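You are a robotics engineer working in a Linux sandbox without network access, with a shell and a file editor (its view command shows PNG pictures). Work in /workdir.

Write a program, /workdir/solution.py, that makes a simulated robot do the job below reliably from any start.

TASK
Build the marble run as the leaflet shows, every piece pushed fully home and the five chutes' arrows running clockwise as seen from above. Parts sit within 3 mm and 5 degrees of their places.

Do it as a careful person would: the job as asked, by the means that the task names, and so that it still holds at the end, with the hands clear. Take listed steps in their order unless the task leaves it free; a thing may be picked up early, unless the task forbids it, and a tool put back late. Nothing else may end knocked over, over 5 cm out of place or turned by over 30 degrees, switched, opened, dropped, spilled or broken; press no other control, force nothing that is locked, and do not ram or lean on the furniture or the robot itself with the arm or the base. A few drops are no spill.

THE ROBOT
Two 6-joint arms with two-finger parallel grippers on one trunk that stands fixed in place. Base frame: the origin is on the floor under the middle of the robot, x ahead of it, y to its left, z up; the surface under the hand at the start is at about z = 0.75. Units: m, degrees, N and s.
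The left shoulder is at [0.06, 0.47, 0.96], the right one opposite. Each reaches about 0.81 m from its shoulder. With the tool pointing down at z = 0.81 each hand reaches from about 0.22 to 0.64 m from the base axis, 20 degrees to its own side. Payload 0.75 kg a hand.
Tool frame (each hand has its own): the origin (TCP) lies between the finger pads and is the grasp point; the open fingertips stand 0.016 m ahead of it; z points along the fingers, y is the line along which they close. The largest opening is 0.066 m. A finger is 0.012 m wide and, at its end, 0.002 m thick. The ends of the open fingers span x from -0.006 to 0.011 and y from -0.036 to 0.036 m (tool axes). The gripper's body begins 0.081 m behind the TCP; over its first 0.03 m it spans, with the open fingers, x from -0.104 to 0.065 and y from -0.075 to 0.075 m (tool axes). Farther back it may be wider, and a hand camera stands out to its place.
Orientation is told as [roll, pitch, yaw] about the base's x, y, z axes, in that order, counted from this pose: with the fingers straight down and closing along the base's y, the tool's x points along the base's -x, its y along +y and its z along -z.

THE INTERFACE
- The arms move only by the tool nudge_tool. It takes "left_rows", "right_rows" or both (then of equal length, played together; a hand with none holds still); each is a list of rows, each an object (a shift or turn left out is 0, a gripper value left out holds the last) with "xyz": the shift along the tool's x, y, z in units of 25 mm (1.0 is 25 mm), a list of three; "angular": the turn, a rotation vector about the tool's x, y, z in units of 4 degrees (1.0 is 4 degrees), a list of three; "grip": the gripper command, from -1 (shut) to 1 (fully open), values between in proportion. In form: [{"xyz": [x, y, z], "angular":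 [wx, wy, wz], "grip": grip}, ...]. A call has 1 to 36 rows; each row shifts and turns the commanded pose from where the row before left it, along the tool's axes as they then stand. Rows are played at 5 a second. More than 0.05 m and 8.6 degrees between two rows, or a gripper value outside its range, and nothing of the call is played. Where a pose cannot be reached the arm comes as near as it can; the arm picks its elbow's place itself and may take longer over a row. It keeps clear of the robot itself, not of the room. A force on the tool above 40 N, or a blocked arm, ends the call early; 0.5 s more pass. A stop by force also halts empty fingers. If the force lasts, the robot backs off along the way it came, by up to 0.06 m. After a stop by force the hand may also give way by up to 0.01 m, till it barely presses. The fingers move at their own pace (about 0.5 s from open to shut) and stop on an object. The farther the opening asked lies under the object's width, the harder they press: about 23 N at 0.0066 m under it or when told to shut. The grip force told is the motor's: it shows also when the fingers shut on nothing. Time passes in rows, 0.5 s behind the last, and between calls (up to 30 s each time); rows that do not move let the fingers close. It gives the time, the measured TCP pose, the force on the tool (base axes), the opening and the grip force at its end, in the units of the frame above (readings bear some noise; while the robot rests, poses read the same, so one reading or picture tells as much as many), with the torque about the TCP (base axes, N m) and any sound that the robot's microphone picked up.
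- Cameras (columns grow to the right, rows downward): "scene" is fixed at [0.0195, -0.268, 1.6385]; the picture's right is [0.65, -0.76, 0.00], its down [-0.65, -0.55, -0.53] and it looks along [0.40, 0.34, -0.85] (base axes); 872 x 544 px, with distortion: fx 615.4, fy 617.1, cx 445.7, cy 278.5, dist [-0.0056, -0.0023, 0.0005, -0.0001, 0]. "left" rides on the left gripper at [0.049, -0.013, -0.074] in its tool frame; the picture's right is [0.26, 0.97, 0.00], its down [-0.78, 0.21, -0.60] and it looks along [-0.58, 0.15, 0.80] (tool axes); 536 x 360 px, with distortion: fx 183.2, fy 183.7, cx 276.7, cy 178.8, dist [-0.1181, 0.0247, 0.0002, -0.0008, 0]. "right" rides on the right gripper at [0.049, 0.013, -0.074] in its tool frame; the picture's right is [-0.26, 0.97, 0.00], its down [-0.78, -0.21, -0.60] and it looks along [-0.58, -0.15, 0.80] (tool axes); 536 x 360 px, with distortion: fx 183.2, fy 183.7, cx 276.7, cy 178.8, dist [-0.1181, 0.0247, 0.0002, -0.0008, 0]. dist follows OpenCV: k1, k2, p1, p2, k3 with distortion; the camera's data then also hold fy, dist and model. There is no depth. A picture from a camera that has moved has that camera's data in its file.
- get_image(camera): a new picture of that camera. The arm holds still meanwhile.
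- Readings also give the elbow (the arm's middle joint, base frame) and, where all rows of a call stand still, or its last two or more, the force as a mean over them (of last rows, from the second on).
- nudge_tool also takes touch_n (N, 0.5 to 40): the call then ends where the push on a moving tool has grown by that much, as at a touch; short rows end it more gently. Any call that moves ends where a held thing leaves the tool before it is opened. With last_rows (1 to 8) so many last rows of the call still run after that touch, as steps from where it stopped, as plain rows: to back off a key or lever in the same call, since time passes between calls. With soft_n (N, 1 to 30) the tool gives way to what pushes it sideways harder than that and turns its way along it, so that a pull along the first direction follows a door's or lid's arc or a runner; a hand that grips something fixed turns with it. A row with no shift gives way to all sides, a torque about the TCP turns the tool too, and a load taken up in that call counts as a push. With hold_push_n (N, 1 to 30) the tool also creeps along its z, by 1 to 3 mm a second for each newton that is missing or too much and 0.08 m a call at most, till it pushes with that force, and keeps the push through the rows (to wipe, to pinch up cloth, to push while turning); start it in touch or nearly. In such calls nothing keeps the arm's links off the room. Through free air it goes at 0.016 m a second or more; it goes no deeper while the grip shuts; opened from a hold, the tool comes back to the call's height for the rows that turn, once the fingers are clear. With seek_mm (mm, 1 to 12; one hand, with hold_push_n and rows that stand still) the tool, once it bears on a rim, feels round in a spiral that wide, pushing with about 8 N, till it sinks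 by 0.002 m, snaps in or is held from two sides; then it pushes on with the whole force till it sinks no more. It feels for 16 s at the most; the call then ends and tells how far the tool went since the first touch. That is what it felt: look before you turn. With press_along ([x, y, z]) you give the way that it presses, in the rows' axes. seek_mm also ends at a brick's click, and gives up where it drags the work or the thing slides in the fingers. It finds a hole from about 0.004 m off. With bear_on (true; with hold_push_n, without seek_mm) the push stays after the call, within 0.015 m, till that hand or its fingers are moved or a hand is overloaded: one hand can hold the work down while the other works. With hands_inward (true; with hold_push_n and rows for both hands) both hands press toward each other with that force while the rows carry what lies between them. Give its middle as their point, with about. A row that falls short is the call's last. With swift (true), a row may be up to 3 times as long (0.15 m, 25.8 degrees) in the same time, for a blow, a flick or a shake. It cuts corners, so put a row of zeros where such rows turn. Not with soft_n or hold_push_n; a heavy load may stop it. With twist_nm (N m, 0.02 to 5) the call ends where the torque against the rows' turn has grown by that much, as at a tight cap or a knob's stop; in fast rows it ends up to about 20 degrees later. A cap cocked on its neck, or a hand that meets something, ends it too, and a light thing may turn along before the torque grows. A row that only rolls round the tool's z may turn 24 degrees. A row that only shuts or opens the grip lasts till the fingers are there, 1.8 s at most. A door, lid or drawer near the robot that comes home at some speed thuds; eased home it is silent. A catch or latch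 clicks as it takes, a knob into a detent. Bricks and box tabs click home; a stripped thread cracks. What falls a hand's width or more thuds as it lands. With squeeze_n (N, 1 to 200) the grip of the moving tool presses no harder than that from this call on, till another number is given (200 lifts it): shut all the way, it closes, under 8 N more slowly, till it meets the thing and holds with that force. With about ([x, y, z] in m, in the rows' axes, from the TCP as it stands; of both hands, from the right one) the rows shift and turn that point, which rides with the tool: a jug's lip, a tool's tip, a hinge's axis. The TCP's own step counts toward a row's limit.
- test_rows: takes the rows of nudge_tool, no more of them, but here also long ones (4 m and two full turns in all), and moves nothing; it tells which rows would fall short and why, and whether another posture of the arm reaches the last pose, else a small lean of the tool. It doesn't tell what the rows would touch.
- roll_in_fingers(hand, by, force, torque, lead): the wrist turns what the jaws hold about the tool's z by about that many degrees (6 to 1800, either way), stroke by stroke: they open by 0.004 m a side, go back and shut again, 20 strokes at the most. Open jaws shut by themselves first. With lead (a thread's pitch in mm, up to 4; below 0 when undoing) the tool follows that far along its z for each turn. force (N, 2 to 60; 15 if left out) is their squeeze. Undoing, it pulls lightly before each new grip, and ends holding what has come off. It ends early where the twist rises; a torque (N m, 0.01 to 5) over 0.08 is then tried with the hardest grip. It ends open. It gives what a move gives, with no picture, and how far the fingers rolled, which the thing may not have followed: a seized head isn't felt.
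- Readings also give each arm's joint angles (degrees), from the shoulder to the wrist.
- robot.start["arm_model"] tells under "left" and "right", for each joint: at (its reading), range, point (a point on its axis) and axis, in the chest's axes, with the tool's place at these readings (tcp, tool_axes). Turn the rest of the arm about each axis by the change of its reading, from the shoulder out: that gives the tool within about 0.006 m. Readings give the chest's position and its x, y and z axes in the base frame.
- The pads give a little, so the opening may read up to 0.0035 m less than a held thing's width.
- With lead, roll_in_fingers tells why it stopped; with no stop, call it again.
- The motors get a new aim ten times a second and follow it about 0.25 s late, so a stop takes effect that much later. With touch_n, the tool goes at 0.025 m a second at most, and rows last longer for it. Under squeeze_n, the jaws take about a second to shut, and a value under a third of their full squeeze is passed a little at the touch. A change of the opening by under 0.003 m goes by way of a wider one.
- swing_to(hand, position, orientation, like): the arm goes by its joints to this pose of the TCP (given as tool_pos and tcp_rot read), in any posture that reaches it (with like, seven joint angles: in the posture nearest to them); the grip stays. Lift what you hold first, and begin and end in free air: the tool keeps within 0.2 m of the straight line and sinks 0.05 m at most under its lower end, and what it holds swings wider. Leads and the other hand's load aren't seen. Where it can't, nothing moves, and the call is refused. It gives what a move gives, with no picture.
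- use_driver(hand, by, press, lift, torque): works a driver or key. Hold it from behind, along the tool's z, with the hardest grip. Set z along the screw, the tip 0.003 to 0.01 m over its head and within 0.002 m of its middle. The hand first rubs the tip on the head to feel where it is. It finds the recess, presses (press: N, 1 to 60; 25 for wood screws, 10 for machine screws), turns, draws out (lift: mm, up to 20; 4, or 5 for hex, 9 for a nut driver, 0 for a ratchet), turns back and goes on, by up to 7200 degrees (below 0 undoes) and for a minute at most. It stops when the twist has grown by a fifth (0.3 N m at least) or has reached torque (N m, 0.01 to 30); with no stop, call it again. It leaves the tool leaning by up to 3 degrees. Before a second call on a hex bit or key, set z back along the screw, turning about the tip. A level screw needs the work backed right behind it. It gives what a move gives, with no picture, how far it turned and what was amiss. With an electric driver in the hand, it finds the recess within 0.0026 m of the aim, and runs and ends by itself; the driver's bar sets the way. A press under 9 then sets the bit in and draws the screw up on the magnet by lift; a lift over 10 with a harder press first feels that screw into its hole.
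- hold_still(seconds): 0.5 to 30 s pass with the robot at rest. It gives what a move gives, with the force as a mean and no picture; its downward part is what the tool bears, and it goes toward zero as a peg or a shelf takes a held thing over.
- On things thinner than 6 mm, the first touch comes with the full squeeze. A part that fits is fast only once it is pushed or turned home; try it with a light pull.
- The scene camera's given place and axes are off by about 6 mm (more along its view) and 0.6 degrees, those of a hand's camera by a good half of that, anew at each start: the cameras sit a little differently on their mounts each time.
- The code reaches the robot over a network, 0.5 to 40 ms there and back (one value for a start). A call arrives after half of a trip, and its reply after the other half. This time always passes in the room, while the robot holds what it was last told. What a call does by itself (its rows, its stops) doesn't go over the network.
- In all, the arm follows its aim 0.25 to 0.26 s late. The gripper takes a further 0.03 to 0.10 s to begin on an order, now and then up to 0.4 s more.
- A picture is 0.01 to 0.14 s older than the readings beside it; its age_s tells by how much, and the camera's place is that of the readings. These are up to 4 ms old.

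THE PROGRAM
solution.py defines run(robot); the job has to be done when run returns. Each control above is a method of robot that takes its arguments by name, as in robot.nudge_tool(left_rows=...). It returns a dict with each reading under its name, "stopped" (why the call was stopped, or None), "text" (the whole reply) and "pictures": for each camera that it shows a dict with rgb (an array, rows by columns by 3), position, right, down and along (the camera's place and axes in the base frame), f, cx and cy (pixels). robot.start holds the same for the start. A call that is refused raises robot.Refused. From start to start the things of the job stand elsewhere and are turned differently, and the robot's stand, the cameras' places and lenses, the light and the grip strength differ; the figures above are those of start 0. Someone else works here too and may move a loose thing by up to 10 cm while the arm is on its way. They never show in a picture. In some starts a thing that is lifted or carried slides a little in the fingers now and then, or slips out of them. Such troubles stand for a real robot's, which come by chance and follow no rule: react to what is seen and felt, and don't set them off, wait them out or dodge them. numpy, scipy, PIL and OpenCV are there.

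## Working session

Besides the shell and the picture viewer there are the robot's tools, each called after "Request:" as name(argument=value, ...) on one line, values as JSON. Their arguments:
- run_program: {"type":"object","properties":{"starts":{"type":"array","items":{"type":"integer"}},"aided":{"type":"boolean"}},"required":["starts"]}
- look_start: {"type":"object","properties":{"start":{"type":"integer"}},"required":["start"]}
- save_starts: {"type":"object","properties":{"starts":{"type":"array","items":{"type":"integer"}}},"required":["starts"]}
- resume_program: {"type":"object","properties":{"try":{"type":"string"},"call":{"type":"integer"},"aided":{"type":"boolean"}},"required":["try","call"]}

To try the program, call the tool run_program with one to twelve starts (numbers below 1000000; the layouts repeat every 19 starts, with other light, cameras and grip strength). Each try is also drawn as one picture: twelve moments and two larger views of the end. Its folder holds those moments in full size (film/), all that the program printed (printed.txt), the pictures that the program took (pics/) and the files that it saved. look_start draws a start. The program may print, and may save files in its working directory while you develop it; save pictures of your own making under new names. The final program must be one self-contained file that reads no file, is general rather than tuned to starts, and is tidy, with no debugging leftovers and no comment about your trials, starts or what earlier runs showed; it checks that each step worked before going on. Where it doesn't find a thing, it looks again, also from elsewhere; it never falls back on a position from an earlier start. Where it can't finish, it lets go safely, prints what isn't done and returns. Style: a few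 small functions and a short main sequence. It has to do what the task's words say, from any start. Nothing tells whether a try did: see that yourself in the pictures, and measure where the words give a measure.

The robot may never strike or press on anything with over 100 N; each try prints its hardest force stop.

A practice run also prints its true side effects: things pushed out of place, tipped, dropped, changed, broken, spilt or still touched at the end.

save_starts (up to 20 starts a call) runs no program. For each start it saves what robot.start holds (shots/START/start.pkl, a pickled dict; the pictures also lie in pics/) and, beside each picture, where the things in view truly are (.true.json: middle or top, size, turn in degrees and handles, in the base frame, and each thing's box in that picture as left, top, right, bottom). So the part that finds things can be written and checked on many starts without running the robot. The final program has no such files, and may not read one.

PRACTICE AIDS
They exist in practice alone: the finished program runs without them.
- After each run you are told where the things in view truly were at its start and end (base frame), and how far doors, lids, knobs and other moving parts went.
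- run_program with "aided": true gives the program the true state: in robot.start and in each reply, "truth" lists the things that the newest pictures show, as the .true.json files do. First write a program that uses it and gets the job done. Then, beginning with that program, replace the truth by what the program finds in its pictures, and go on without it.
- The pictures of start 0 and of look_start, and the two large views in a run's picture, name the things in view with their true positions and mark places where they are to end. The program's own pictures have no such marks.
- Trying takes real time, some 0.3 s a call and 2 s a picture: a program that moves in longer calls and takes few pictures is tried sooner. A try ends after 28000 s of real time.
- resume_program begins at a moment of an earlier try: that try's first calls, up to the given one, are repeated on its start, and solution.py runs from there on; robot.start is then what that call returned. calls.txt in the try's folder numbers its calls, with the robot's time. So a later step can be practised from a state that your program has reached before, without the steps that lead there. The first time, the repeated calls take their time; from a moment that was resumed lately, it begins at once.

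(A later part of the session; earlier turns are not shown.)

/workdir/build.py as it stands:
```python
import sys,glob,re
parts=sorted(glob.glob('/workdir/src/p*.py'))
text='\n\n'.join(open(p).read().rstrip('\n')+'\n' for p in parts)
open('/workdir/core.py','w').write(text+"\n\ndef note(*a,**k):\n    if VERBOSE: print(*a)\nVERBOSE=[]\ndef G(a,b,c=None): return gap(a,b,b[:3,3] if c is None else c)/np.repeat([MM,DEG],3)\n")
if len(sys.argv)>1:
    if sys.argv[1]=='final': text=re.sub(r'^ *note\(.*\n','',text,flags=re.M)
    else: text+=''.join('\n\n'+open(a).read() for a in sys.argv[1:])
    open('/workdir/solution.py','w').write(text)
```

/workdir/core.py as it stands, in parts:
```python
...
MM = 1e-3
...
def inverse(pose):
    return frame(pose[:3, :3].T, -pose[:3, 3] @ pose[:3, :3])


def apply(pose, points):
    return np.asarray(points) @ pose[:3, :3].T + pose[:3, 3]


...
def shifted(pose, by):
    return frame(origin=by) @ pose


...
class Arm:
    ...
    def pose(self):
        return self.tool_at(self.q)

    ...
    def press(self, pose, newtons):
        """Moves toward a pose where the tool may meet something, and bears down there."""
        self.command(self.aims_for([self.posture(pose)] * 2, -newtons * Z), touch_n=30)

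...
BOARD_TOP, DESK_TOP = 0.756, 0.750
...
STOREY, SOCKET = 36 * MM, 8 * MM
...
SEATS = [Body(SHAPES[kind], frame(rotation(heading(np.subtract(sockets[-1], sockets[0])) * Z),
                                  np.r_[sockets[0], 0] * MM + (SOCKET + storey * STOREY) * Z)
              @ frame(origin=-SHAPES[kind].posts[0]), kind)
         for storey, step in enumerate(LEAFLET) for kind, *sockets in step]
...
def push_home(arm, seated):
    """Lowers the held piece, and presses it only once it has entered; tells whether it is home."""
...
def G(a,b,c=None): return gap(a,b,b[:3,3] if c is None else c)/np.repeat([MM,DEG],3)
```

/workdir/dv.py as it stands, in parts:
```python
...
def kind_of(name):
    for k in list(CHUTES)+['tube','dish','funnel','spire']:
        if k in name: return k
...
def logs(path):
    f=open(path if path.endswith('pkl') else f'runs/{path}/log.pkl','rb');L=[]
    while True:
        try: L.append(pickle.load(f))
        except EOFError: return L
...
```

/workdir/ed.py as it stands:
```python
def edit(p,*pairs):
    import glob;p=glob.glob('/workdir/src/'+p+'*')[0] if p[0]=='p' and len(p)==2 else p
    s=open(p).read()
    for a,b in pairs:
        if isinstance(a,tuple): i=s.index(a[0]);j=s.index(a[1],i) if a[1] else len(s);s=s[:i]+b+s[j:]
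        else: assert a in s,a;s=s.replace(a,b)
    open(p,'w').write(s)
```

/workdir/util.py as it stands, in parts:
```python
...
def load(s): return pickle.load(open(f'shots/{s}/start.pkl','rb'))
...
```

```bash
cd /workdir && cat > dr.py <<'E'
from dv import *
import glob,sys
np.set_printoptions(precision=1)
N=np.array([apply(s.pose,[.04085*(s.kind=='dish'),0,.022]) for s in SEATS])
for r in sorted(glob.glob('runs/'+sys.argv[1])):
    L=logs(r+'/log.pkl');T=[t for t in L[-1]['truth'] if kind_of(t['name'])=='blue']
    c0=np.array(T[0]['centre'])+[.05,0,0];c0=np.round((c0-[.018,.03,0])/.05)*.05+[.018,.03,0];c0[2]=.756
    print(r,c0);last=0
    for d,e in zip(L,L[1:]+[None]):
        if not d['tower'] or (e and len(e['tower'])==len(d['tower'])): continue
        P=np.array([t['centre'] for t in d['truth'] if kind_of(t['name'])]);n=len(d['tower'])
        idx=np.array([np.linalg.norm(N+c0-p,axis=1).argmin() for p in P]);D=(P-c0-N[idx])/MM;ok=abs(D).max(1)<8
        low=ok&(idx<4);me=ok&(idx==n-1)
        print(n,SEATS[n-1].kind.ljust(7),d['arm'][0],'low true',D[low,:2].mean(0) if low.any() else None,'piece',D[me,:2].ravel(),'believed plate',G(d['tower'][0][1],d['board'])[[0,1,5]])
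E
python dr.py '020*'; grep -v "pick\|  at \|closed" runs/020_start196/notes.txt | cut -c1-150 | sed -n 1,110p
```

```text
runs/020_start196 [0.6 0.  0.8]
1 tube    l low true [1. 2.] piece [1. 2.] believed plate [-0.1  0.2 -0. ]
2 tube    r low true [-0.  1.] piece [-0.  1.] believed plate [-1.4  0.8  0.4]
3 dish    l low true [-2.  3.] piece [-1.9  2.9] believed plate [-1.5  0.6 -0.1]
4 tube    r low true [-1.7  3. ] piece [-1.  3.] believed plate [-3.7  2.9  0. ]
5 tube    l low true [-2.2  3. ] piece [-3.  3.] believed plate [-4.2  2.8  0.2]
6 tube    r low true [-2.2  3.2] piece [-2.  4.] believed plate [-4.2  2.7  0.6]
7 blue    l low true [-2.2  3.2] piece [-2.  3.] believed plate [-3.8  2.5  0.5]
8 tube    l low true [-2.2  3.2] piece [-3.  3.] believed plate [-4.3  2.9  0.6]
9 red     r low true [-2.5  3. ] piece [-2.  3.] believed plate [-4.   2.8  0.3]
10 tube    r low true [-2.5  2.7] piece [-3.  2.] believed plate [-4.4  2.5  0.6]
11 yellow  l low true [-2.2  2.7] piece [-3.  3.] believed plate [-5.2  2.9  0.5]
12 tube    r low true [-2.2  3. ] piece [-3.  1.] believed plate [-4.6  2.2  0.8]
13 tube    r low true [-2.2  3. ] piece [-2.  2.] believed plate [-4.2  2.9  0.7]
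14 purple  l low true [-2.2  3. ] piece [-4.  2.] believed plate [-4.8  3.   1.1]
15 tube    r low true [-2.2  3. ] piece [-2.  1.] believed plate [-4.8  2.4  0.6]
16 orange  l low true [-2.2  3. ] piece [-2.  2.] believed plate [-4.2  2.2  1.1]
17 spire   r low true [-2.2  3. ] piece [] believed plate [-3.9  1.6  0.5]
18 funnel  l low true [-2.2  2.7] piece [] believed plate [-5.2  3.3  0.7]
26 calibrated left 10 11 True [ 0.1 -0.1  0.   3.1  0.6  1.5] [-25. -46.  -1.]
47 calibrated right 10 11 True [ 0.1 -0.3 -0.1 -2.   1.8 -1.3] [ 27. -39.  -2.]
54     load [(0.76, 71), (0.76, 72)] [-0.5  0.2  0.6 -0.3  0.1  0.3]
54     seat 0.96 199 [-0.1  0.1  0.1 -0.1 -0.   0.1] [0. 0. 0.]
56     load [(0.76, 71), (0.79, 71)] [-0.1  0.4  0.8  0.4 -1.3 -0.4]
56     seat 0.92 173 [ 0.   0.2  0.3 -0.1  0.  -0.1] [0. 0. 0.]
57       line [-0.7  0.3 10.5]
58       line [ 0.1 -0.2 10. ]
59       push 5 0 [ 0.1 -0.8  6.9]
60       push 2 0 [ 1.4 -1.3  3. ]
61       push 0 3 [ 0.3 -0.3 -1.1]
62       push 0 6 [-0.3  0.3 -0.9]
66     seat 0.98 160 [-1.2  1.3  0.1 -0.1  0.1  0.2] [0. 0. 0.]
66     check 0.85 84 [-0.2  0.2  0.3]
74     load [(0.77, 71), (0.79, 71)] [-0.2  0.1  0.3 -0.2  0.2  0.2]
74     seat 0.91 229 [ 0.1 -0.  -0.1  0.  -0.   0.3] [0. 0. 0.]
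76     load [(0.84, 71), (0.82, 71)] [ 0.  -0.   0.1 -0.1  0.4  0.1]
76     seat 0.89 212 [-0.2 -0.3 -0.2 -0.1 -0.  -0.1] [0. 0. 0.]
77       line [ 0.  -0.3 11.4]
78       push 5 0 [0.2 0.6 5.5]
79       push 2 0 [-0.5 -0.1 -0.2]
80       push 0 3 [-0.   0.2 -0.1]
81       push 0 6 [-0.1  0.  -0. ]
85     seat 0.92 194 [-0.4 -0.5 -0.   0.   0.  -0.1] [0. 0. 0.]
85     check 0.83 84 [-0.4  0.3  0.1]
93     load [(0.65, 119), (0.71, 119)] [-0.8  0.8  2.  -0.4 -0.3 -0.4]
93     seat 0.85 205 [ 0.5  0.4  0.1 -0.   0.  -0.3] [0. 0. 0. 0. 0. 0.]
95     load [(0.67, 119), (0.66, 119)] [-0.   0.   0.  -0.   0.1  0. ]
95     seat 0.85 189 [-0.   0.  -0.   0.   0.  -0.1] [0. 0. 0. 0. 0. 0.]
96       line [-0.  -0.  11.5 -0.2 -0.2 11.4]
97       push 5 0 [ 0.7 -0.1  5.9  0.8  0.1  6.2]
98       push 2 0 [ 1.  -0.5  1.9  1.  -0.5  2.1]
99       push 0 3 [ 0.5 -0.1 -1.8  0.5 -0.1 -1.8]
100       push 0 6 [-0.   0.4 -1.7  0.   0.4 -1.9]
104     seat 0.83 215 [-2.2  2.2  0.3 -0.  -0.1  0.2] [0. 0. 0. 0. 0. 0.]
104     check 0.85 168 [-0.1 -0.3 -0.1  0.1 -0.1 -0.3]
112     load [(0.78, 67), (0.79, 67)] [-0.1  0.1  0.3 -0.2 -0.4  0.1]
112     seat 0.87 241 [-0.3 -0.2 -0.   0.  -0.1 -0.1] [0. 0. 0.]
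114     load [(0.81, 67), (0.79, 67)] [ 0.3 -0.  -0.2 -0.   0.2  0. ]
114     seat 0.88 209 [ 0.1  0.3  0.1 -0.1 -0.1 -0. ] [0. 0. 0.]
115       line [-0.2 -0.8 11.9]
116       line [ 0.3 -0.7  9.6]
117       line [-3.   0.5  8.1]
118       line [-0.4  0.   9.1]
119       push 5 0 [ 0.5 -1.1  5.5]
120       push 2 0 [-0.2 -1.1  1.3]
121       push 0 3 [ 0.3 -0.3 -0.2]
122       push 0 6 [ 0.4 -0.3 -0.3]
126     seat 0.85 319 [-0.  -0.4  0.   0.  -0.1  0.1] [0. 0. 0.]
126     check 0.96 84 [0.6 0.2 0.2]
134     load [(0.68, 72), (0.78, 71)] [-0.3  0.7  1.8  0.6  0.3 -0.4]
134     seat 0.94 284 [-0.4  0.4  0.  -0.  -0.1  0.1] [ 0.  -0.1 -0. ]
136     load [(0.72, 71), (0.73, 70)] [ 0.   0.  -0.3 -0.  -0.4  0. ]
136     seat 0.93 286 [-0.4  0.  -0.2 -0.  -0.1 -0. ] [ 0.  -0.1 -0. ]
137       line [ 0.6 -0.4 12.5]
138       line [-0.7  0.1  9.2]
139       push 5 0 [-0.4 -0.3  6.2]
140       push 2 0 [ 1.5 -0.3  2.2]
141       push 0 3 [ 0.1 -0.1  0.4]
142       push 0 6 [-0.2  0.2 -0.2]
146     seat 0.95 242 [-0.5  0.5  0.2 -0.1 -0.1  0.2] [ 0.  -0.1  0. ]
146     check 0.68 84 [-0.7  0.2  0. ]
154     load [(0.71, 70), (0.69, 72)] [-0.2  0.1  0.4 -0.2  1.   0.2]
154     seat 0.84 369 [-0.1 -0.5 -0.1  0.  -0.2  0.2] [-0.   0.1  0. ]
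156     load [(0.71, 70), (0.7, 70)] [ 0.  -0.1 -0.   0.1  0.  -0.1]
156     seat 0.81 352 [ 0.1  0.2  0.5  0.1 -0.2  0.1] [-0.1  0.  -0. ]
157       line [-0.  -1.2 11. ]
158       line [-0.9 -0.5  8. ]
159       line [-1.1 -0.1  7.9]
160       line [-1.1 -0.1  8.2]
161       push 5 0 [-1.   0.4 -0.3]
162       push 2 0 [-0.5  0.9  0.9]
163       push 0 3 [-0.2  1.  -0.5]
164       push 0 6 [-0.2 -0.2 -1. ]
168     seat 0.84 294 [-0.8 -0.3  0.1 -0.  -0.2 -0.1] [-0.2  0.2  0. ]
168     check 0.73 84 [-0.6 -0.5  0.6]
177     load [(0.81, 68), (0.82, 70)] [ 0.7  0.4  0.7 -0.6 -0.7  0.1]
180     down [-0.2 -0.1 -0.1  0.1  0.1  0. ]
189     load [(0.67, 147), (0.72, 146)] [ 0.1  0.5 -0.2 -0.1 -0.1  0.8]
189     seat 0.88 358 [ 0.7  0.2  0.2 -0.  -0.  -0.1] [ 0.   0.   0.   0.1 -0.2  0.1]
191     load [(0.71, 147), (0.72, 147)] [-0.  -0.   0.  -0.1  0.  -0. ]
191     seat 0.86 344 [ 0.1 -0.   0.1 -0.  -0.   0. ] [-0.   0.  -0.   0.  -0.2  0.1]
192       line [ 0.2 -0.1 11.5  0.2 -0.1 11.6]
193       push 5 0 [ 0.   0.1  6.1 -0.   0.1  6.1]
194       push 2 0 [ 0.6 -0.6  2.4  0.8 -0.6  2.4]
195       push 0 3 [ 0.2  0.  -0.7  0.2  0.  -0.8]
196       push 0 6 [-0.4  0.3 -0.7 -0.2  0.3 -0.7]
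200     seat 0.87 365 [-0.   0.2  0.1 -0.1 -0.  -0.1] [-0.   0.   0.   0.3  0.1  0. ]
200     check 0.84 182 [ 0.7  0.2  0.5 -0.4  0.1  0.4]
207     load [(0.72, 71), (0.67, 70)] [-1.8  0.4  0.  -0.3 -1.   0.3]
207     seat 0.79 178 [-1.4  0.7 -0.3 -0.  -0.2  0.3] [-0.2  0.   0. ]
209     load [(0.69, 71), (0.7, 71)] [-0.2  0.   0.2 -0.2  0.2  0.2]
209     seat 0.79 216 [ 0.   0.  -0.5 -0.1 -0.2 -0.1] [-0.3  0.  -0. ]
210       line [-0.1 -0.6 11.7]
211       push 5 0 [ 0.1 -0.2  6.1]
212       push 2 0 [-0.2  0.1  0.9]
213       push 0 3 [ 0.5 -0.1  0.8]
214       push 0 6 [-0.   0.7  0.5]
218     seat 0.84 153 [-0.3  0.3 -0.4 -0.  -0.1 -0.1] [-0.3  0.   0. ]
218     check 0.76 81 [0.6 0.  0.3]
226     load [(0.71, 108), (0.72, 107)] [-1.2 -0.1  0.  -0.6  0.3 -0.6]
226     seat 0.82 494 [ 0.1  0.2  0.2 -0.3 -0.  -0.2] [-0.  -0.   0.   0.2  0.  -0.1]
228     load [(0.76, 109), (0.75, 108)] [ 0.2  0.1 -0.2 -0.2 -0.   0. ]
228     seat 0.82 439 [-0.   0.4  0.4 -0.3 -0.1  0. ] [-0.   0.   0.   0.3  0.  -0. ]
229       line [-0.8  0.2 10.2 -0.7 -0.3 10.3]
230       line [-0.8  0.6  9.6 -0.8  0.1  9.7]
231       line [ 0.2  0.4  9.9  0.2  0.3 10. ]
232       push 5 0 [ 0.9 -0.9  3.5  0.9 -0.8  3.6]
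233       push 2 0 [ 0.9 -1.7  0.8  0.9 -1.4  1. ]
234       push 0 3 [ 1.5 -0.6 -0.5  1.5 -0.3 -0.9]
```

```bash
cd /workdir && cat > dr2.py <<'E'
from dv import *
import glob,sys,re
np.set_printoptions(precision=1)
num=lambda s:[float(x) for x in re.findall(r'-?\d+\.?\d*',s)]
rows=[]
for r in sorted(glob.glob('runs/'+sys.argv[1])):
    L=logs(r+'/log.pkl');d=L[-1];B=d['board']
    n=0;out=[]
    for l in open(r+'/notes.txt'):
        w=l.split()
        if len(w)<2: continue
        if w[1]=='plan': arm=w[3];tilt=num(l.split('tilt')[1])[0];P=[]
        if w[1]=='push': P.append(num(l.split('[')[1])[:3])
        if w[1]=='seat': S=num(l.split('[')[1])
        if w[1]=='check':
            c=apply(B,SEATS[min(n,17)].centre);v=(c-[.06,.47*(1 if arm=='left' else -1),0])[:2];R=np.linalg.norm(v);v=v/R;t=np.array([-v[1],v[0]])
            rows.append((n,arm=='left',tilt,R*1000,S[:2]@v,S[:2]@t,*[np.array(p[:2])@v for p in P[-4:]],P[-1][2]));n+=1
    print(r[5:],'believed plate',G(d['tower'][0][1],B)[[0,1,5]],'after 7',*[G(x['tower'][0][1],B)[[0,1,5]] for x in L if x['tower'] and len(x['tower'])==8][:1])
A=np.array(rows)
for lo,hi in((0,4),(4,7),(7,13),(13,18)):
  for t0,t1 in((0,15),(15,30),(30,42),(42,90)):
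    m=(A[:,0]>=lo)&(A[:,0]<hi)&(A[:,2]>=t0)&(A[:,2]<t1)
    if m.any(): print((lo,hi),(t0,t1),m.sum(),'R',A[m,3].mean().round(),'shift',A[m,4:6].mean(0),A[m,4:6].std(0),'radial readings',A[m,6:].mean(0))
E
python dr2.py '01[78]*'
```

```text
017_start1 believed plate [-2.4  1.2  0.2] after 7 [-1.9  1.7 -0. ]
017_start10 believed plate [-1.   0.8 -0.1] after 7 [-0.5  0.8 -0.1]
017_start11 believed plate [0.6 1.2 0.1] after 7 [0.8 0.8 0. ]
017_start14 believed plate [-2.  -0.7  0.2] after 7 [-0.1 -0.1  0.2]
017_start2 believed plate [-1.3  2.2  0.9] after 7 [-0.5  1.5  0.3]
017_start3 believed plate [-3.2  1.2 -0.6] after 7 [-2.1  1.1 -0.3]
017_start4 believed plate [-1.9  0.8 -1.1] after 7 [-1.  -0.3 -0.4]
017_start5 believed plate [-2.  -0.1 -0. ] after 7 [-1.4 -0.1  0.1]
017_start6 believed plate [-3.1  2.7  1. ] after 7 [-1.5  2.3  0.6]
017_start7 believed plate [-4.3  1.3  0.7] after 7 [-2.9  1.4  0.2]
017_start8 believed plate [-1.4 -0.6  0. ] after 7 [-1.2  0.3 -0.1]
017_start9 believed plate [-2.7 -0.2  0.5] after 7 [-1.5  0.3  0. ]
018_start38 believed plate [-0.9 -1.4  0.1] after 7 [-0.5 -0.  -0.2]
018_start40 believed plate [-2.1 -0.7  0.6] after 7 [-0.8 -0.   0.3]
018_start42 believed plate [-1.6  1.2 -0.5] after 7 [ 0.1  1.5 -0.4]
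018_start48 believed plate [-1.6  1.1  0.5] after 7 [-0.4  0.1 -0.2]
018_start50 believed plate [-2.3  1.2  0.8] after 7 [-2.   1.7 -0.4]
018_start51 believed plate [-0.   0.4  0.2] after 7 [-1.5  0.2  0.2]
018_start52 believed plate [-1.7 -0.3 -0.2] after 7 [-0.6  0.2 -0.1]
018_start53 believed plate [-1.9  0.7  0. ] after 7 [-1.4  2.1 -0.5]
018_start54 believed plate [ 0.8 -1.  -1. ] after 7 [ 0.6 -1.2 -0.8]
018_start55 believed plate [-3.1 -1.5  0.6] after 7 [-0.8  0.1  0.3]
018_start56 believed plate [-1.9  0.8 -0.1] after 7 [-1.3  1.4  0.1]
018_start59 believed plate [-1.6 -1.4  0.6] after 7 [-0.3  0.1  0.1]
(0, 4) (0, 15) 4 R 562.0 shift [-0.3 -0. ] [0.6 0.3] radial readings [ 0.9  0.4  0.  -0.  -0.1]
(0, 4) (15, 30) 68 R 608.0 shift [-0.4 -0. ] [0.6 0.3] radial readings [ 0.2  0.2  0.2  0.  -0.1]
(0, 4) (30, 42) 24 R 664.0 shift [-0.4 -0.1] [0.7 0.4] radial readings [ 0.2  0.1  0.1 -0.  -0.1]
(4, 7) (0, 15) 3 R 603.0 shift [-0.4 -0. ] [0.3 0.3] radial readings [-0.  -0.2 -0.3 -0.8 -0.6]
(4, 7) (15, 30) 49 R 617.0 shift [-0.1 -0. ] [0.2 0.3] radial readings [-0.1 -0.   0.3  0.  -0.2]
(4, 7) (30, 42) 18 R 675.0 shift [-0.3  0.1] [0.4 0.2] radial readings [-0.1 -0.2  0.5 -0.1  0.1]
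(4, 7) (42, 90) 2 R 712.0 shift [-0.8 -0.2] [0.1 0.2] radial readings [-0.1  0.2  0.3 -0.1 -0.1]
(7, 13) (0, 15) 1 R 528.0 shift [0. 0.] [0. 0.] radial readings [-0.1 -0.1 -0.4 -0.5 -0.6]
(7, 13) (15, 30) 84 R 612.0 shift [-0.3  0. ] [0.5 0.4] radial readings [-0.3  0.1  0.2 -0.2 -0.3]
(7, 13) (30, 42) 43 R 662.0 shift [-0.2 -0.1] [0.5 0.5] radial readings [-0.3 -0.1  0.3  0.   0. ]
(7, 13) (42, 90) 16 R 680.0 shift [0. 0.] [0.6 0.7] radial readings [-0.   0.   0.3 -0.3 -0.1]
(13, 18) (0, 15) 1 R 568.0 shift [1.1 0.1] [0. 0.] radial readings [-1.   1.1  1.1  0.9  0.8]
(13, 18) (15, 30) 57 R 587.0 shift [0.2 0.1] [0.5 0.5] radial readings [-0.1 -0.1  0.  -0.2 -0.3]
(13, 18) (30, 42) 30 R 635.0 shift [0.  0.1] [0.8 0.7] radial readings [-0.1  0.1  0.3  0.   0.3]
(13, 18) (42, 90) 22 R 663.0 shift [ 0.1 -0.1] [0.7 0.6] radial readings [0.  0.1 0.1 0.2 0.3]
```

```bash
cd /workdir && cp -r src src_019 && cat > e1.py <<'E'
from ed import edit
edit('p9',
('''            return False
    arm.press(home, 0)
    return True
''','''            return False
    return True


def ease_off(arm, scene, seated):
    """Takes the pressure off a seated piece; low in the tower, the hand also guides a plate that has slid back."""
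    back = apply(scene.board.pose @ inverse(scene.plate.pose), seated.centre) - seated.centre
    limit = 2 * MM if seated.pose[2, 3] < BOARD_TOP + 2 * STOREY else 0
    arm.press(shifted(seated.pose @ inverse(arm.load.pose), back.clip(-limit, limit)), 0)
'''),
('''            if push_home(arm, seated):
''','''            if push_home(arm, seated):
                ease_off(arm, scene, seated)
'''))
E
python e1.py && python build.py xdev.py && sed -i 's/\.018/.02/g' dr.py dev.py
```

```text
(no output)
```

Request:
run_program(starts=[196,7,3,191,50,53], aided=true)

```text
start 196: the program ran to its end; ended at 877 s after 491 calls; force stops 0; side effects: none; picture: runs/021_start196/film.png
truly, at the start (base frame, m): finish dish middle [0.391, 0.012, 0.776], turned 6.0 degrees; blue chute middle [0.63, 0.285, 0.778], turned -88.0 degrees; red chute middle [0.398, -0.062, 0.775], turned 175.0 degrees; yellow chute middle [0.43, 0.275, 0.778], turned 177.0 degrees; purple chute middle [0.565, 0.29, 0.778], turned -92.0 degrees; orange chute middle [0.429, 0.379, 0.775], turned 104.0 degrees; column tube middle [0.63, -0.1, 0.778], turned -90.0 degrees; column tube middle [0.63, -0.163, 0.778], turned -90.0 degrees; column tube middle [0.61, -0.258, 0.778], turned 21.0 degrees; column tube middle [0.564, -0.1, 0.778], turned -90.0 degrees; column tube middle [0.478, -0.237, 0.778], turned -74.0 degrees; column tube middle [0.509, -0.121, 0.778], turned 106.0 degrees; column tube middle [0.348, -0.205, 0.772], turned 179.0 degrees; column tube middle [0.403, -0.253, 0.778], turned 1.0 degrees; column tube middle [0.71, 0.251, 0.772], turned 91.0 degrees; column tube middle [0.496, 0.366, 0.777], turned 70.0 degrees
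truly, at the end (base frame, m): finish dish middle [0.547, 0.052, 0.786], turned -45.0 degrees; blue chute middle [0.518, 0.03, 0.822], turned 91.0 degrees; red chute middle [0.568, -0.02, 0.857], turned -179.0 degrees; yellow chute middle [0.617, 0.03, 0.893], turned -89.0 degrees; purple chute middle [0.566, 0.08, 0.929], turned 0.0 degrees; orange chute middle [0.517, 0.031, 0.965], turned 90.0 degrees; column tube middle [0.517, -0.019, 0.929], turned -116.0 degrees; column tube middle [0.518, -0.02, 0.893], turned -70.0 degrees; column tube middle [0.618, -0.019, 0.822], turned 5.0 degrees; column tube middle [0.516, 0.08, 0.893], turned -122.0 degrees; column tube middle [0.617, 0.081, 0.857], turned -162.0 degrees; column tube middle [0.517, 0.08, 0.857], turned 151.0 degrees; column tube middle [0.519, -0.02, 0.786], turned 82.0 degrees; column tube middle [0.618, -0.019, 0.786], turned -36.0 degrees; column tube middle [0.617, 0.081, 0.822], turned 86.0 degrees; marble funnel middle [0.517, -0.019, 1.001], turned -77.0 degrees
Trying again: stopped in row 12 (left hand): the held thing left the tool; the commanded pose is now the measured one.
The marble run is built.
calls 491 cpu 46

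start 7: the program ran to its end; ended at 783 s after 430 calls; force stops 0; side effects: none; picture: runs/021_start7/film.png
truly, at the start (base frame, m): finish dish middle [0.387, -0.021, 0.778], turned -87.0 degrees; blue chute middle [0.58, 0.235, 0.778], turned -88.0 degrees; red chute middle [0.432, -0.201, 0.778], turned 4.0 degrees; yellow chute middle [0.45, 0.235, 0.778], turned 88.0 degrees; purple chute middle [0.515, 0.24, 0.778], turned -92.0 degrees; orange chute middle [0.351, 0.128, 0.778], turned -91.0 degrees; column tube middle [0.575, -0.163, 0.778], turned -96.0 degrees; column tube middle [0.56, -0.226, 0.778], turned -40.0 degrees; column tube middle [0.557, -0.303, 0.778], turned 96.0 degrees; column tube middle [0.498, 0.105, 0.778], turned 179.0 degrees; column tube middle [0.31, -0.261, 0.772], turned 28.0 degrees; column tube middle [0.503, -0.278, 0.778], turned -116.0 degrees; column tube middle [0.391, -0.15, 0.778], turned -179.0 degrees; column tube middle [0.301, -0.192, 0.772], turned 71.0 degrees; column tube middle [0.575, 0.115, 0.778], turned -90.0 degrees; column tube middle [0.276, -0.01, 0.765], turned -85.0 degrees
truly, at the end (base frame, m): finish dish middle [0.495, 0.0, 0.786], turned -45.0 degrees; blue chute middle [0.465, -0.021, 0.822], turned 90.0 degrees; red chute middle [0.515, -0.071, 0.857], turned -180.0 degrees; yellow chute middle [0.565, -0.021, 0.893], turned -90.0 degrees; purple chute middle [0.515, 0.029, 0.929], turned 0.0 degrees; orange chute middle [0.465, -0.021, 0.965], turned 90.0 degrees; column tube middle [0.465, -0.071, 0.893], turned -125.0 degrees; column tube middle [0.566, -0.071, 0.822], turned -89.0 degrees; column tube middle [0.566, -0.071, 0.786], turned 39.0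 degrees; column tube middle [0.566, 0.03, 0.786], turned 137.0 degrees; column tube middle [0.465, 0.028, 0.857], turned -53.0 degrees; column tube middle [0.566, 0.029, 0.857], turned -143.0 degrees; column tube middle [0.466, -0.071, 0.786], turned 102.0 degrees; column tube middle [0.465, 0.028, 0.893], turned 179.0 degrees; column tube middle [0.566, 0.03, 0.822], turned -137.0 degrees; column tube middle [0.465, -0.071, 0.929], turned 125.0 degrees
The marble run is built.
calls 430 cpu 40

start 3: the program ran to its end; ended at 1299 s after 723 calls; force stops 0; side effects: none; picture: runs/021_start3/film.png
truly, at the start (base frame, m): finish dish middle [0.359, -0.054, 0.778], turned -47.0 degrees; blue chute middle [0.607, 0.232, 0.775], turned -171.0 degrees; red chute middle [0.321, -0.274, 0.775], turned 110.0 degrees; yellow chute middle [0.433, 0.248, 0.778], turned -94.0 degrees; purple chute middle [0.502, 0.23, 0.778], turned 83.0 degrees; orange chute middle [0.38, 0.235, 0.778], turned -87.0 degrees; column tube middle [0.58, -0.15, 0.778], turned -90.0 degrees; column tube middle [0.58, -0.213, 0.778], turned -90.0 degrees; column tube middle [0.573, -0.317, 0.778], turned -139.0 degrees; column tube middle [0.395, -0.233, 0.778], turned 43.0 degrees; column tube middle [0.529, -0.222, 0.778], turned -67.0 degrees; column tube middle [0.514, -0.276, 0.778], turned -90.0 degrees; column tube middle [0.53, -0.166, 0.778], turned -168.0 degrees; column tube middle [0.396, -0.175, 0.778], turned -161.0 degrees; column tube middle [0.66, 0.17, 0.772], turned 94.0 degrees; column tube middle [0.472, 0.1, 0.778], turned 115.0 degrees
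truly, at the end (base frame, m): finish dish middle [0.495, 0.002, 0.786], turned -46.0 degrees; blue chute middle [0.465, -0.019, 0.822], turned 89.0 degrees; red chute middle [0.515, -0.07, 0.858], turned 179.0 degrees; yellow chute middle [0.566, -0.021, 0.894], turned -90.0 degrees; purple chute middle [0.502, 0.23, 0.778], turned 83.0 degrees; orange chute middle [0.38, 0.235, 0.778], turned -87.0 degrees; column tube middle [0.465, 0.031, 0.858], turned -99.0 degrees; column tube middle [0.622, 0.006, 0.771], turned -180.0 degrees; column tube middle [0.622, -0.037, 0.771], turned -180.0 degrees; column tube middle [0.465, 0.031, 0.894], turned -46.0 degrees; column tube middle [0.566, 0.029, 0.822], turned -89.0 degrees; column tube middle [0.464, -0.068, 0.786], turned -79.0 degrees; column tube middle [0.565, -0.07, 0.822], turned -153.0 degrees; column tube middle [0.565, -0.071, 0.786], turned -88.0 degrees; column tube middle [0.566, 0.029, 0.858], turned 83.0 degrees; column tube middle [0.566, 0.029, 0.786], turned 174.0 degrees
Trying again: the red piece isn't seen to be home.
Trying again: the tower isn't as expected.
Trying again: the tube piece isn't where it was.
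Trying again: there is no tube piece within sight and reach.
Trying again: there is no tube piece within sight and reach.
Trying again: there is no tube piece within sight and reach.
Trying again: there is no tube piece within sight and reach.
Trying again: there is no tube piece within sight and reach.
Trying again: there is no tube piece within sight and reach.
Trying again: there is no tube piece within sight and reach.
Not finished: too many tries without headway. Not in place: tube, purple, tube, orange, spire, funnel.
calls 723 cpu 144

start 191: the program ran to its end; ended at 843 s after 488 calls; force stops 0; side effects: none; picture: runs/021_start191/film.png
truly, at the start (base frame, m): finish dish middle [0.412, -0.071, 0.778], turned 4.0 degrees; blue chute middle [0.63, 0.235, 0.778], turned -88.0 degrees; red chute middle [0.425, -0.205, 0.778], turned 93.0 degrees; yellow chute middle [0.425, 0.189, 0.778], turned -175.0 degrees; purple chute middle [0.532, 0.327, 0.775], turned -140.0 degrees; orange chute middle [0.415, 0.321, 0.775], turned 108.0 degrees; column tube middle [0.63, -0.15, 0.778], turned -90.0 degrees; column tube middle [0.63, -0.213, 0.778], turned -90.0 degrees; column tube middle [0.587, -0.298, 0.778], turned -62.0 degrees; column tube middle [0.56, -0.162, 0.778], turned 23.0 degrees; column tube middle [0.397, 0.02, 0.778], turned 72.0 degrees; column tube middle [0.516, -0.215, 0.778], turned 2.0 degrees; column tube middle [0.457, 0.018, 0.778], turned 94.0 degrees; column tube middle [0.328, -0.175, 0.765], turned -102.0 degrees; column tube middle [0.59, 0.091, 0.778], turned -114.0 degrees; column tube middle [0.323, 0.067, 0.765], turned 101.0 degrees
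truly, at the end (base frame, m): finish dish middle [0.547, 0.001, 0.786], turned -45.0 degrees; blue chute middle [0.518, -0.02, 0.822], turned 90.0 degrees; red chute middle [0.568, -0.069, 0.857], turned -179.0 degrees; yellow chute middle [0.618, -0.019, 0.893], turned -90.0 degrees; purple chute middle [0.567, 0.03, 0.929], turned 1.0 degrees; orange chute middle [0.517, -0.02, 0.965], turned 90.0 degrees; column tube middle [0.517, 0.03, 0.893], turned -80.0 degrees; column tube middle [0.518, 0.03, 0.857], turned -95.0 degrees; column tube middle [0.619, -0.069, 0.786], turned -77.0 degrees; column tube middle [0.618, -0.069, 0.822], turned -13.0 degrees; column tube middle [0.618, 0.031, 0.786], turned 46.0 degrees; column tube middle [0.518, -0.07, 0.786], turned 16.0 degrees; column tube middle [0.617, 0.031, 0.822], turned 53.0 degrees; column tube middle [0.518, -0.07, 0.893], turned -30.0 degrees; column tube middle [0.618, 0.031, 0.857], turned -91.0 degrees; column tube middle [0.517, -0.07, 0.929], turned -90.0 degrees
Trying again: the tube piece isn't where it was.
The marble run is built.
calls 488 cpu 43

start 50: the program ran to its end; ended at 804 s after 464 calls; force stops 0; side effects: none; picture: runs/021_start50/film.png
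truly, at the start (base frame, m): finish dish middle [0.313, 0.292, 0.772], turned -89.0 degrees; blue chute middle [0.621, 0.349, 0.775], turned 121.0 degrees; red chute middle [0.406, -0.196, 0.778], turned 32.0 degrees; yellow chute middle [0.45, 0.335, 0.778], turned 88.0 degrees; purple chute middle [0.515, 0.34, 0.778], turned -92.0 degrees; orange chute middle [0.38, 0.335, 0.778], turned -87.0 degrees; column tube middle [0.536, -0.035, 0.778], turned 67.0 degrees; column tube middle [0.58, -0.113, 0.778], turned -90.0 degrees; column tube middle [0.594, -0.213, 0.778], turned -153.0 degrees; column tube middle [0.532, 0.195, 0.778], turned -59.0 degrees; column tube middle [0.514, -0.113, 0.778], turned -90.0 degrees; column tube middle [0.524, -0.182, 0.778], turned 12.0 degrees; column tube middle [0.272, 0.021, 0.766], turned -90.0 degrees; column tube middle [0.375, -0.067, 0.778], turned -161.0 degrees; column tube middle [0.649, 0.245, 0.772], turned -82.0 degrees; column tube middle [0.34, 0.185, 0.778], turned -97.0 degrees
truly, at the end (base frame, m): finish dish middle [0.496, 0.103, 0.786], turned -45.0 degrees; blue chute middle [0.467, 0.082, 0.822], turned 90.0 degrees; red chute middle [0.518, 0.032, 0.857], turned -180.0 degrees; yellow chute middle [0.568, 0.082, 0.893], turned -90.0 degrees; purple chute middle [0.518, 0.132, 0.929], turned 0.0 degrees; orange chute middle [0.468, 0.082, 0.965], turned 90.0 degrees; column tube middle [0.468, 0.032, 0.893], turned 51.0 degrees; column tube middle [0.468, 0.132, 0.893], turned -114.0 degrees; column tube middle [0.568, 0.032, 0.822], turned -172.0 degrees; column tube middle [0.568, 0.132, 0.786], turned -21.0 degrees; column tube middle [0.467, 0.132, 0.857], turned -34.0 degrees; column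 tube middle [0.567, 0.131, 0.857], turned -127.0 degrees; column tube middle [0.468, 0.032, 0.929], turned 48.0 degrees; column tube middle [0.467, 0.032, 0.786], turned -176.0 degrees; column tube middle [0.567, 0.131, 0.822], turned -75.0 degrees; column tube middle [0.567, 0.032, 0.786], turned -174.0 degrees
Trying again: the spire piece isn't where it was.
The marble run is built.
calls 464 cpu 43

start 53: the program ran to its end; ended at 754 s after 443 calls; force stops 0; side effects: none; picture: runs/021_start53/film.png
truly, at the start (base frame, m): finish dish middle [0.387, -0.071, 0.778], turned -87.0 degrees; blue chute middle [0.58, 0.185, 0.778], turned -88.0 degrees; red chute middle [0.358, -0.36, 0.778], turned -85.0 degrees; yellow chute middle [0.45, 0.185, 0.778], turned 88.0 degrees; purple chute middle [0.515, 0.19, 0.778], turned -92.0 degrees; orange chute middle [0.35, 0.254, 0.775], turned -63.0 degrees; column tube middle [0.58, -0.2, 0.778], turned -90.0 degrees; column tube middle [0.58, -0.263, 0.778], turned -90.0 degrees; column tube middle [0.58, -0.326, 0.778], turned -90.0 degrees; column tube middle [0.514, -0.2, 0.778], turned -90.0 degrees; column tube middle [0.514, -0.263, 0.778], turned -90.0 degrees; column tube middle [0.295, -0.229, 0.772], turned -142.0 degrees; column tube middle [0.31, -0.014, 0.772], turned 62.0 degrees; column tube middle [0.51, -0.326, 0.778], turned -20.0 degrees; column tube middle [0.604, 0.067, 0.778], turned 163.0 degrees; column tube middle [0.454, -0.197, 0.778], turned 33.0 degrees
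truly, at the end (base frame, m): finish dish middle [0.498, -0.049, 0.786], turned -45.0 degrees; blue chute middle [0.469, -0.071, 0.822], turned 90.0 degrees; red chute middle [0.518, -0.12, 0.857], turned -180.0 degrees; yellow chute middle [0.568, -0.071, 0.893], turned -90.0 degrees; purple chute middle [0.518, -0.021, 0.929], turned 1.0 degrees; orange chute middle [0.468, -0.072, 0.965], turned 91.0 degrees; column tube middle [0.468, -0.121, 0.893], turned -130.0 degrees; column tube middle [0.568, -0.021, 0.857], turned -119.0 degrees; column tube middle [0.569, -0.021, 0.786], turned -121.0 degrees; column tube middle [0.569, -0.12, 0.822], turned -160.0 degrees; column tube middle [0.469, -0.121, 0.786], turned 178.0 degrees; column tube middle [0.569, -0.12, 0.786], turned 158.0 degrees; column tube middle [0.468, -0.021, 0.857], turned -45.0 degrees; column tube middle [0.569, -0.021, 0.822], turned -37.0 degrees; column tube middle [0.468, -0.122, 0.929], turned -174.0 degrees; column tube middle [0.468, -0.021, 0.893], turned 17.0 degrees
The marble run is built.
calls 443 cpu 36
```

```bash
cd /workdir && python dr.py '021_start[37]' 2>&1 | tail -45; grep -v "  at \|closed" runs/021_start3/notes.txt | cut -c1-150 | awk '$1>=195' | head -120
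```

```text
runs/021_start3 [ 0.5 -0.   0.8]
1 tube    l low true [-1.  1.] piece [-1.  1.] believed plate [0.2 0.3 0.1]
2 tube    r low true [-2.  -0.5] piece [-2.  0.] believed plate [-0.6  1.5  0.6]
3 dish    l low true [-3.3  1. ] piece [-2.9  0.9] believed plate [-1.1  0.1 -0.2]
4 tube    r low true [-2.7  1. ] piece [-2.  1.] believed plate [-2.1  1.7 -0.4]
5 tube    r low true [-2.7  1. ] piece [-3.  0.] believed plate [-2.6  1.4 -0. ]
6 tube    r low true [-3.  1.] piece [-3.  1.] believed plate [-2.2  2.1 -0.4]
7 blue    l low true [-2.7  1. ] piece [-2.  1.] believed plate [-2.6  1.3 -0.3]
8 tube    l low true [-2.7  1. ] piece [-4.  1.] believed plate [-2.2  1.2  0.1]
9 red     r low true [-2.6  1. ] piece [] believed plate [-2.   1.2 -0.5]
7 blue    l low true [-2.6  1. ] piece [-2.  1.] believed plate [-2.4  1.5 -0.3]
6 tube    l low true [-5.   2.5] piece [] believed plate [-2.7  1.5 -0.3]
5 tube    r low true [-5.3  1.7] piece [-4.  0.] believed plate [-4.7  3.1 -1.3]
6 tube    l low true [-4.7  1. ] piece [] believed plate [-4.3  2.6 -1.4]
7 blue    r low true [-4.5  1. ] piece [] believed plate [-4.   1.9 -1.4]
8 tube    r low true [-4.5  0.7] piece [-4. -1.] believed plate [-4.1  1.8 -1.3]
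9 red     r low true [-4.7  0.7] piece [-6. -0.] believed plate [-4.1  1.4 -1.1]
10 tube    r low true [-4.7  0.7] piece [-4.  1.] believed plate [-4.3  1.5 -1.1]
11 yellow  l low true [-4.7  0.5] piece [-4. -1.] believed plate [-4.3  1.3 -0.9]
12 tube    r low true [-4.7  0.2] piece [-5.  1.] believed plate [-4.8  1.2 -0.6]
13 tube    l low true [-4.7  0.2] piece [] believed plate [-4.5  1.4 -0.9]
runs/021_start7 [ 0.5 -0.   0.8]
1 tube    l low true [-0.  0.] piece [-0.  0.] believed plate [ 0.   0.3 -0. ]
2 tube    r low true [-0.5 -1. ] piece [-1. -1.] believed plate [-0.2  0.1 -0.1]
3 dish    l low true [-2. -0.] piece [-1.9 -0.1] believed plate [-0.8 -0.8 -0.4]
4 tube    r low true [-2.2 -0. ] piece [-3.  0.] believed plate [-1.8  0.3 -0.5]
5 tube    l low true [-3.   0.5] piece [-3.  1.] believed plate [-2.5  0.5 -0.3]
6 tube    r low true [-3.   0.2] piece [-3.  0.] believed plate [-2.5  0.9 -0. ]
7 blue    r low true [-4.  -0.8] piece [-3. -1.] believed plate [-2.8  1.2 -0.2]
8 tube    r low true [-4.  -0.8] piece [-4.  0.] believed plate [-4.2 -0.7 -0.3]
9 red     r low true [-4.  -0.8] piece [-5. -1.] believed plate [-3.8  0.   0. ]
10 tube    r low true [-4.  -0.8] piece [-4. -1.] believed plate [-4.  -1.  -0.1]
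11 yellow  r low true [-4.  -0.8] piece [-4. -1.] believed plate [-3.8 -0.5  0.2]
12 tube    r low true [-4.  -0.8] piece [-5. -2.] believed plate [-4.1 -0.8  0. ]
13 tube    r low true [-4.  -0.8] piece [-5. -1.] believed plate [-4.4 -0.3  0.3]
14 purple  l low true [-4.  -0.8] piece [-5. -1.] believed plate [-4.2 -0.9  0.3]
15 tube    r low true [-4.  -0.8] piece [-5. -2.] believed plate [-5.3 -0.  -0.1]
16 orange  l low true [-4.  -0.8] piece [-5. -1.] believed plate [-4.  -0.8  0.5]
17 spire   r low true [-4.  -0.8] piece [] believed plate [-4.4 -1.   0.1]
18 funnel  l low true [-4.  -0.8] piece [] believed plate [-5.7 -0.2  0.2]
196     load [(0.57, 69), (0.6, 69)] [-0.8  0.5  1.6  0.2 -0.  -0.2]
196     seat 0.81 381 [-0.4 -0.1 -0.4  0.2 -0.   0.4] [-0.2 -0.   0. ]
198     load [(0.63, 69), (0.63, 70)] [ 0.1 -0.2 -0.1  0.2  0.  -0.1]
198     seat 0.78 404 [ 0.1 -0.3 -0.4  0.2 -0.  -0. ] [-0.2 -0.1  0. ]
199       line [-0.9 -0.9 12.7]
200       line [-0.8 -0.7 11.1]
201       line [ 0.7  0.3 10.1]
202       line [ 0.4 -0.3  9.6]
203       push 5 0 [-0.9 -0.8  5.8]
204       push 2 0 [-0.7 -0.6  1.5]
205       push 0 3 [-0.7 -0.1  0. ]
206       push 0 6 [-0.5  0.2 -0.1]
210     seat 0.81 344 [ 0.1 -0.7 -0.3  0.2 -0.   0. ] [-0.4 -0.   0. ]
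210     check 0.58 84 [-0.4 -0.   0.5]
210 plan red right cost 0.9 pick 0.6 hold 4 tilt 20 az 195 from [ 309. -264.  776.] up 1.0 SEAT
213     pick 0.76 199 [ 0.2  0.4 -0.  -0.4 -0.3  0.4]
218     load [(0.23, 134), (0.54, 133)] [ 6.8  0.4 14.2 -0.9 13.1  0.9]
218     seat 0.71 451 [ 0.5  0.8 -0.1 -0.   0.5 -0.3] [ 0.  -0.   0.   0.3 -0.   0. ]
220     load [(0.67, 127), (0.68, 127)] [-1.  -0.2  1.5 -0.   2.3  0.2]
220     seat 0.8 434 [ 0.7  0.2 -0.1 -0.1  0.2 -0.1] [ 0.   0.   0.   0.1  0.  -0.1]
221       line [-0.3  0.1 11.2 -0.3  0.1 11.3]
222       push 5 0 [-0.6 -0.4  4.5 -0.6 -0.4  4.3]
223       push 2 0 [-1.6 -1.1 -0.5 -1.6 -0.9  0.2]
224       push 0 3 [-0.2 -0.2 -1.1 -0.1  0.4 -0.9]
225       push 0 6 [-0.7 -0.  -1.2 -0.7  0.1 -0.9]
229     seat 0.75 403 [-0.3 -0.1 -0.3 -0.   0.1 -0.2] [-0.   0.  -0.  -0.1  0.1 -0. ]
229     check 0.14 182 [-0.4 -2.9  1.5 -0.3 -2.7  0.9]
229 SETBACK the red piece isn't seen to be home
250   tower [0.59] [-0.4  0.3  0.1 -0.1  0.   0.2]
250   forget tube [ 386. -228.  778.] 0.04417403064330949
250   forget tube [567. -75. 822.] 0.26634308007296903
250   forget dish [501.   1. 782.] 0.29750784762106447
250   searched right missing ['dish', 'tube', 'red']
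271   tower [0.58] [-0.2  0.3  0.2  0.1  0.2  0.1]
271   forget tube [567. -74. 786.] 0.22186763848198243
271   searched left missing ['tube', 'tube', 'dish', 'red']
271 plan tube right cost 1.4 pick 0.1 hold 0 tilt 28 az 240 from [ 524. -169.  778.] up 1.0 SEAT
273     pick 0.88 94 [-0.2 -0.1  0.1  0.2 -0.4  0. ]
278     load [(0.51, 67), (0.53, 68)] [ 1.4  0.1  2.1  0.1 -3.  -0. ]
278 SETBACK the tower isn't as expected
280     load [(0.62, 66), (0.68, 66)] [-0.5 -0.1  1.1 -0.3  0.1  0.1]
283     down [ 1.3  0.   0.2  0.1 -0.4 -0. ]
306   tower [0.64] [-0.  -0.4 -0.  -0.  -0.1 -0.2]
306   forget tube [ 575. -156.  778.] 0.16128106561348748
306   searched right missing ['tube', 'tube', 'dish', 'red']
327   tower [0.66] [-0.  -0.   0.2  0.1  0.1  0.1]
327   searched left missing ['tube', 'tube', 'red']
327 plan dish left cost 0.1 pick 0.1 hold 0 tilt -20 az 150 from [501.  -0. 781.] up 1.0 to [595. 235. 774.] up 1.0
329     pick 0.92 109 [ 0.3  1.6  1.  -0.5  1.  -0.4]
336     load [(0.85, 112), (0.87, 111)] [ 0.2 -0.2  0.  -0.5  0.5  0.9]
339     down [ 0.9 -0.5  0.2 -0.3 -0.2  0.2]
362   tower [0.5] [-2.   1.1 -0.1  0.1 -0.2 -0.8]
362   forget blue [469. -16. 822.] 0.18326378998653833
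362   searched left missing ['tube']
383   tower [0.8, 0.8, 0.8] [-0.   0.2  0.2 -0.1  0.2 -0.3]
383   searched right missing []
383 plan blue right cost 1.9 pick 1.0 hold 5 tilt 90 az 270 from [444.   0. 785.] up 0.0 to [ 402. -265.  772.] up 0.0
386     pick 0.83 157 [-0.1  0.9 -0.6  0.3 -0.7  0.1]
392     load [(0.87, 135), (0.89, 135)] [ 0.2 -0.5  0.4  1.1  0.8 -0.4]
395     down [ 0.3 -0.4 -0.7 -0.2 -0.1 -0.1]
397 plan tube right cost 27.7 pick 10.5 hold 2 tilt 141s az 285 from [615. -43. 776.] up -0.2 to [ 510. -252.  772.] up 0.0
399     pick 0.48 61 [-0.4  1.1  0.4  0.2 -0.   0.6]
399 SETBACK the tube piece isn't where it was
420   tower [0.85, 0.85, 0.85] [ 0.1 -0.2  0.  -0.2  0.   0. ]
420   searched right missing []
420 plan tube right cost 2.2 pick 0.1 hold 0 tilt 28 az 15 from [ 390. -170.  778.] up 1.0 SEAT
422     pick 0.81 94 [-0.3  0.9  0.3 -0.6 -0.1  0. ]
427     load [(0.73, 66), (0.74, 65)] [ 0.  -0.1  0.1  0.1 -0.6 -0.1]
427     seat 0.88 174 [-0.1  0.5  0.  -0.  -0.1  0.1] [0. 0. 0.]
429     load [(0.71, 66), (0.75, 67)] [-0.1 -0.2  0.4 -0.2  0.3  0.1]
429     seat 0.88 160 [ 0.1  0.1  0.1 -0.  -0.1 -0. ] [0. 0. 0.]
430       line [-0.3 -0.8 10.3]
431       line [ 1.1  0.4 10.1]
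432       line [-0.2 -0.8  8.8]
433       line [-0.1  0.8 10.2]
434       push 5 0 [ 0.7 -0.5  6.3]
435       push 2 0 [ 0.2 -0.7  1.4]
436       push 0 3 [ 1.   0.5 -0.3]
437       push 0 6 [ 1.   0.4 -0.5]
441     seat 0.89 149 [-0.4 -0.2  0.2  0.  -0.1 -0.1] [0. 0. 0.]
441     check 0.8 84 [ 0.3  0.1 -0.4]
441 plan dish left cost 0.8 pick 0.1 hold 0 tilt 20 az 345 from [596. 234. 774.] up 1.0 SEAT
444     pick 0.78 181 [ 1.   0.3  0.4  0.4 -0.1 -0.2]
450     load [(0.75, 110), (0.67, 110)] [-0.5 -0.1  0.4  0.1  0.4  0.3]
450     seat 0.78 213 [ 0.5 -0.6 -0.   0.  -0.  -0. ] [0. 0. 0. 0. 0. 0.]
452     load [(0.74, 111), (0.78, 109)] [ 0.2  0.2  0.2  0.6 -0.2 -0.2]
452     seat 0.77 203 [ 0.2  0.1  0.1  0.  -0.   0. ] [0. 0. 0. 0. 0. 0.]
453       line [ 0.2  0.8 11.6  0.1  0.8 11.4]
454       line [ 0.1  0.3 10.9  0.1  0.3 10.9]
455       push 5 0 [-0.1 -0.1  5.3 -0.1 -0.1  5.3]
456       push 2 0 [-0.1 -0.1  1.8  0.  -0.   1.8]
457       push 0 3 [-0.1 -0.2 -0.2 -0.  -0.1 -0.1]
458       push 0 6 [-0.1 -0.1 -0.2 -0.  -0.  -0.2]
462     seat 0.8 235 [ 0.2 -1.1  0.2  0.  -0.1 -0.1] [0. 0. 0. 0. 0. 0.]
462     check 0.8 168 [ 0.3 -0.4  0.1  0.3 -0.4 -0.2]
462 plan tube right cost 1.2 pick 0.2 hold 0 tilt 35 az 165 from [ 526. -169.  778.] up 1.0 SEAT
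465     pick 0.81 90 [-0.1 -0.5 -0.1 -0.1  0.1 -0. ]
470     load [(0.63, 70), (0.68, 71)] [-0.7 -0.4  1.5  0.   0.1 -0. ]
470     seat 0.8 229 [-0.1  0.2  0.2  0.1 -0.2  0.1] [-0.1  0.1  0. ]
472     load [(0.69, 71), (0.65, 70)] [ 0.2  0.  -0.4 -0.  -0.3  0. ]
472     seat 0.78 222 [-0.1  0.1  0.1  0.1 -0.2  0. ] [-0.2  0.1 -0. ]
473       line [-0.  -0.1 10.9]
474       push 5 0 [-0.  -1.3  4.7]
475       push 2 0 [-0.3 -0.4  1. ]
476       push 0 3 [ 0.4 -0.7 -0.4]
477       push 0 6 [ 0.5 -0.7 -0.5]
481     seat 0.8 183 [ 0.  -0.3 -0.1  0.1 -0.1  0.2] [ 0. -0.  0.]
481     check 0.64 84 [-0.2  0.  -0.2]
481 plan blue right cost 10.9 pick 2.0 hold 5 tilt 75 az 270 from [ 402. -265.  771.] up 0.0 SEAT
483     pick 0.82 170 [ 0.1 -0.3  0.9 -0.3  0.3  0.1]
489     load [(0.71, 165), (0.7, 165)] [-0.5 -0.2  1.6 -1.2 -1.6 -0.5]
489     seat 0.7 361 [ 0.   0.3 -0.3  0.1 -0.  -0.2] [ 0.   0.1  0.   0.  -0.1 -0. ]
491     load [(0.75, 163), (0.76, 163)] [-0.  -0.2  0.1  0.2 -0.6 -0. ]
491     seat 0.65 357 [-0.1 -0.  -0.1  0.  -0.   0.1] [ 0.  -0.1 -0.   0.3 -0.1 -0.1]
492       line [-1.1 -0.3  9.7 -0.7 -0.4 10. ]
493       line [-0.6  0.7  9.  -0.7  0.7  9.3]
494       line [ 0.   0.3  9.9 -0.3  0.3  9.4]
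495       push 5 0 [0.2 0.2 5.6 0.5 0.2 5.5]
496       push 2 0 [ 0.8 -0.1  0.7  0.4 -0.   0.7]
497       push 0 3 [ 0.1  0.   0.6  0.2 -0.   0.3]
```

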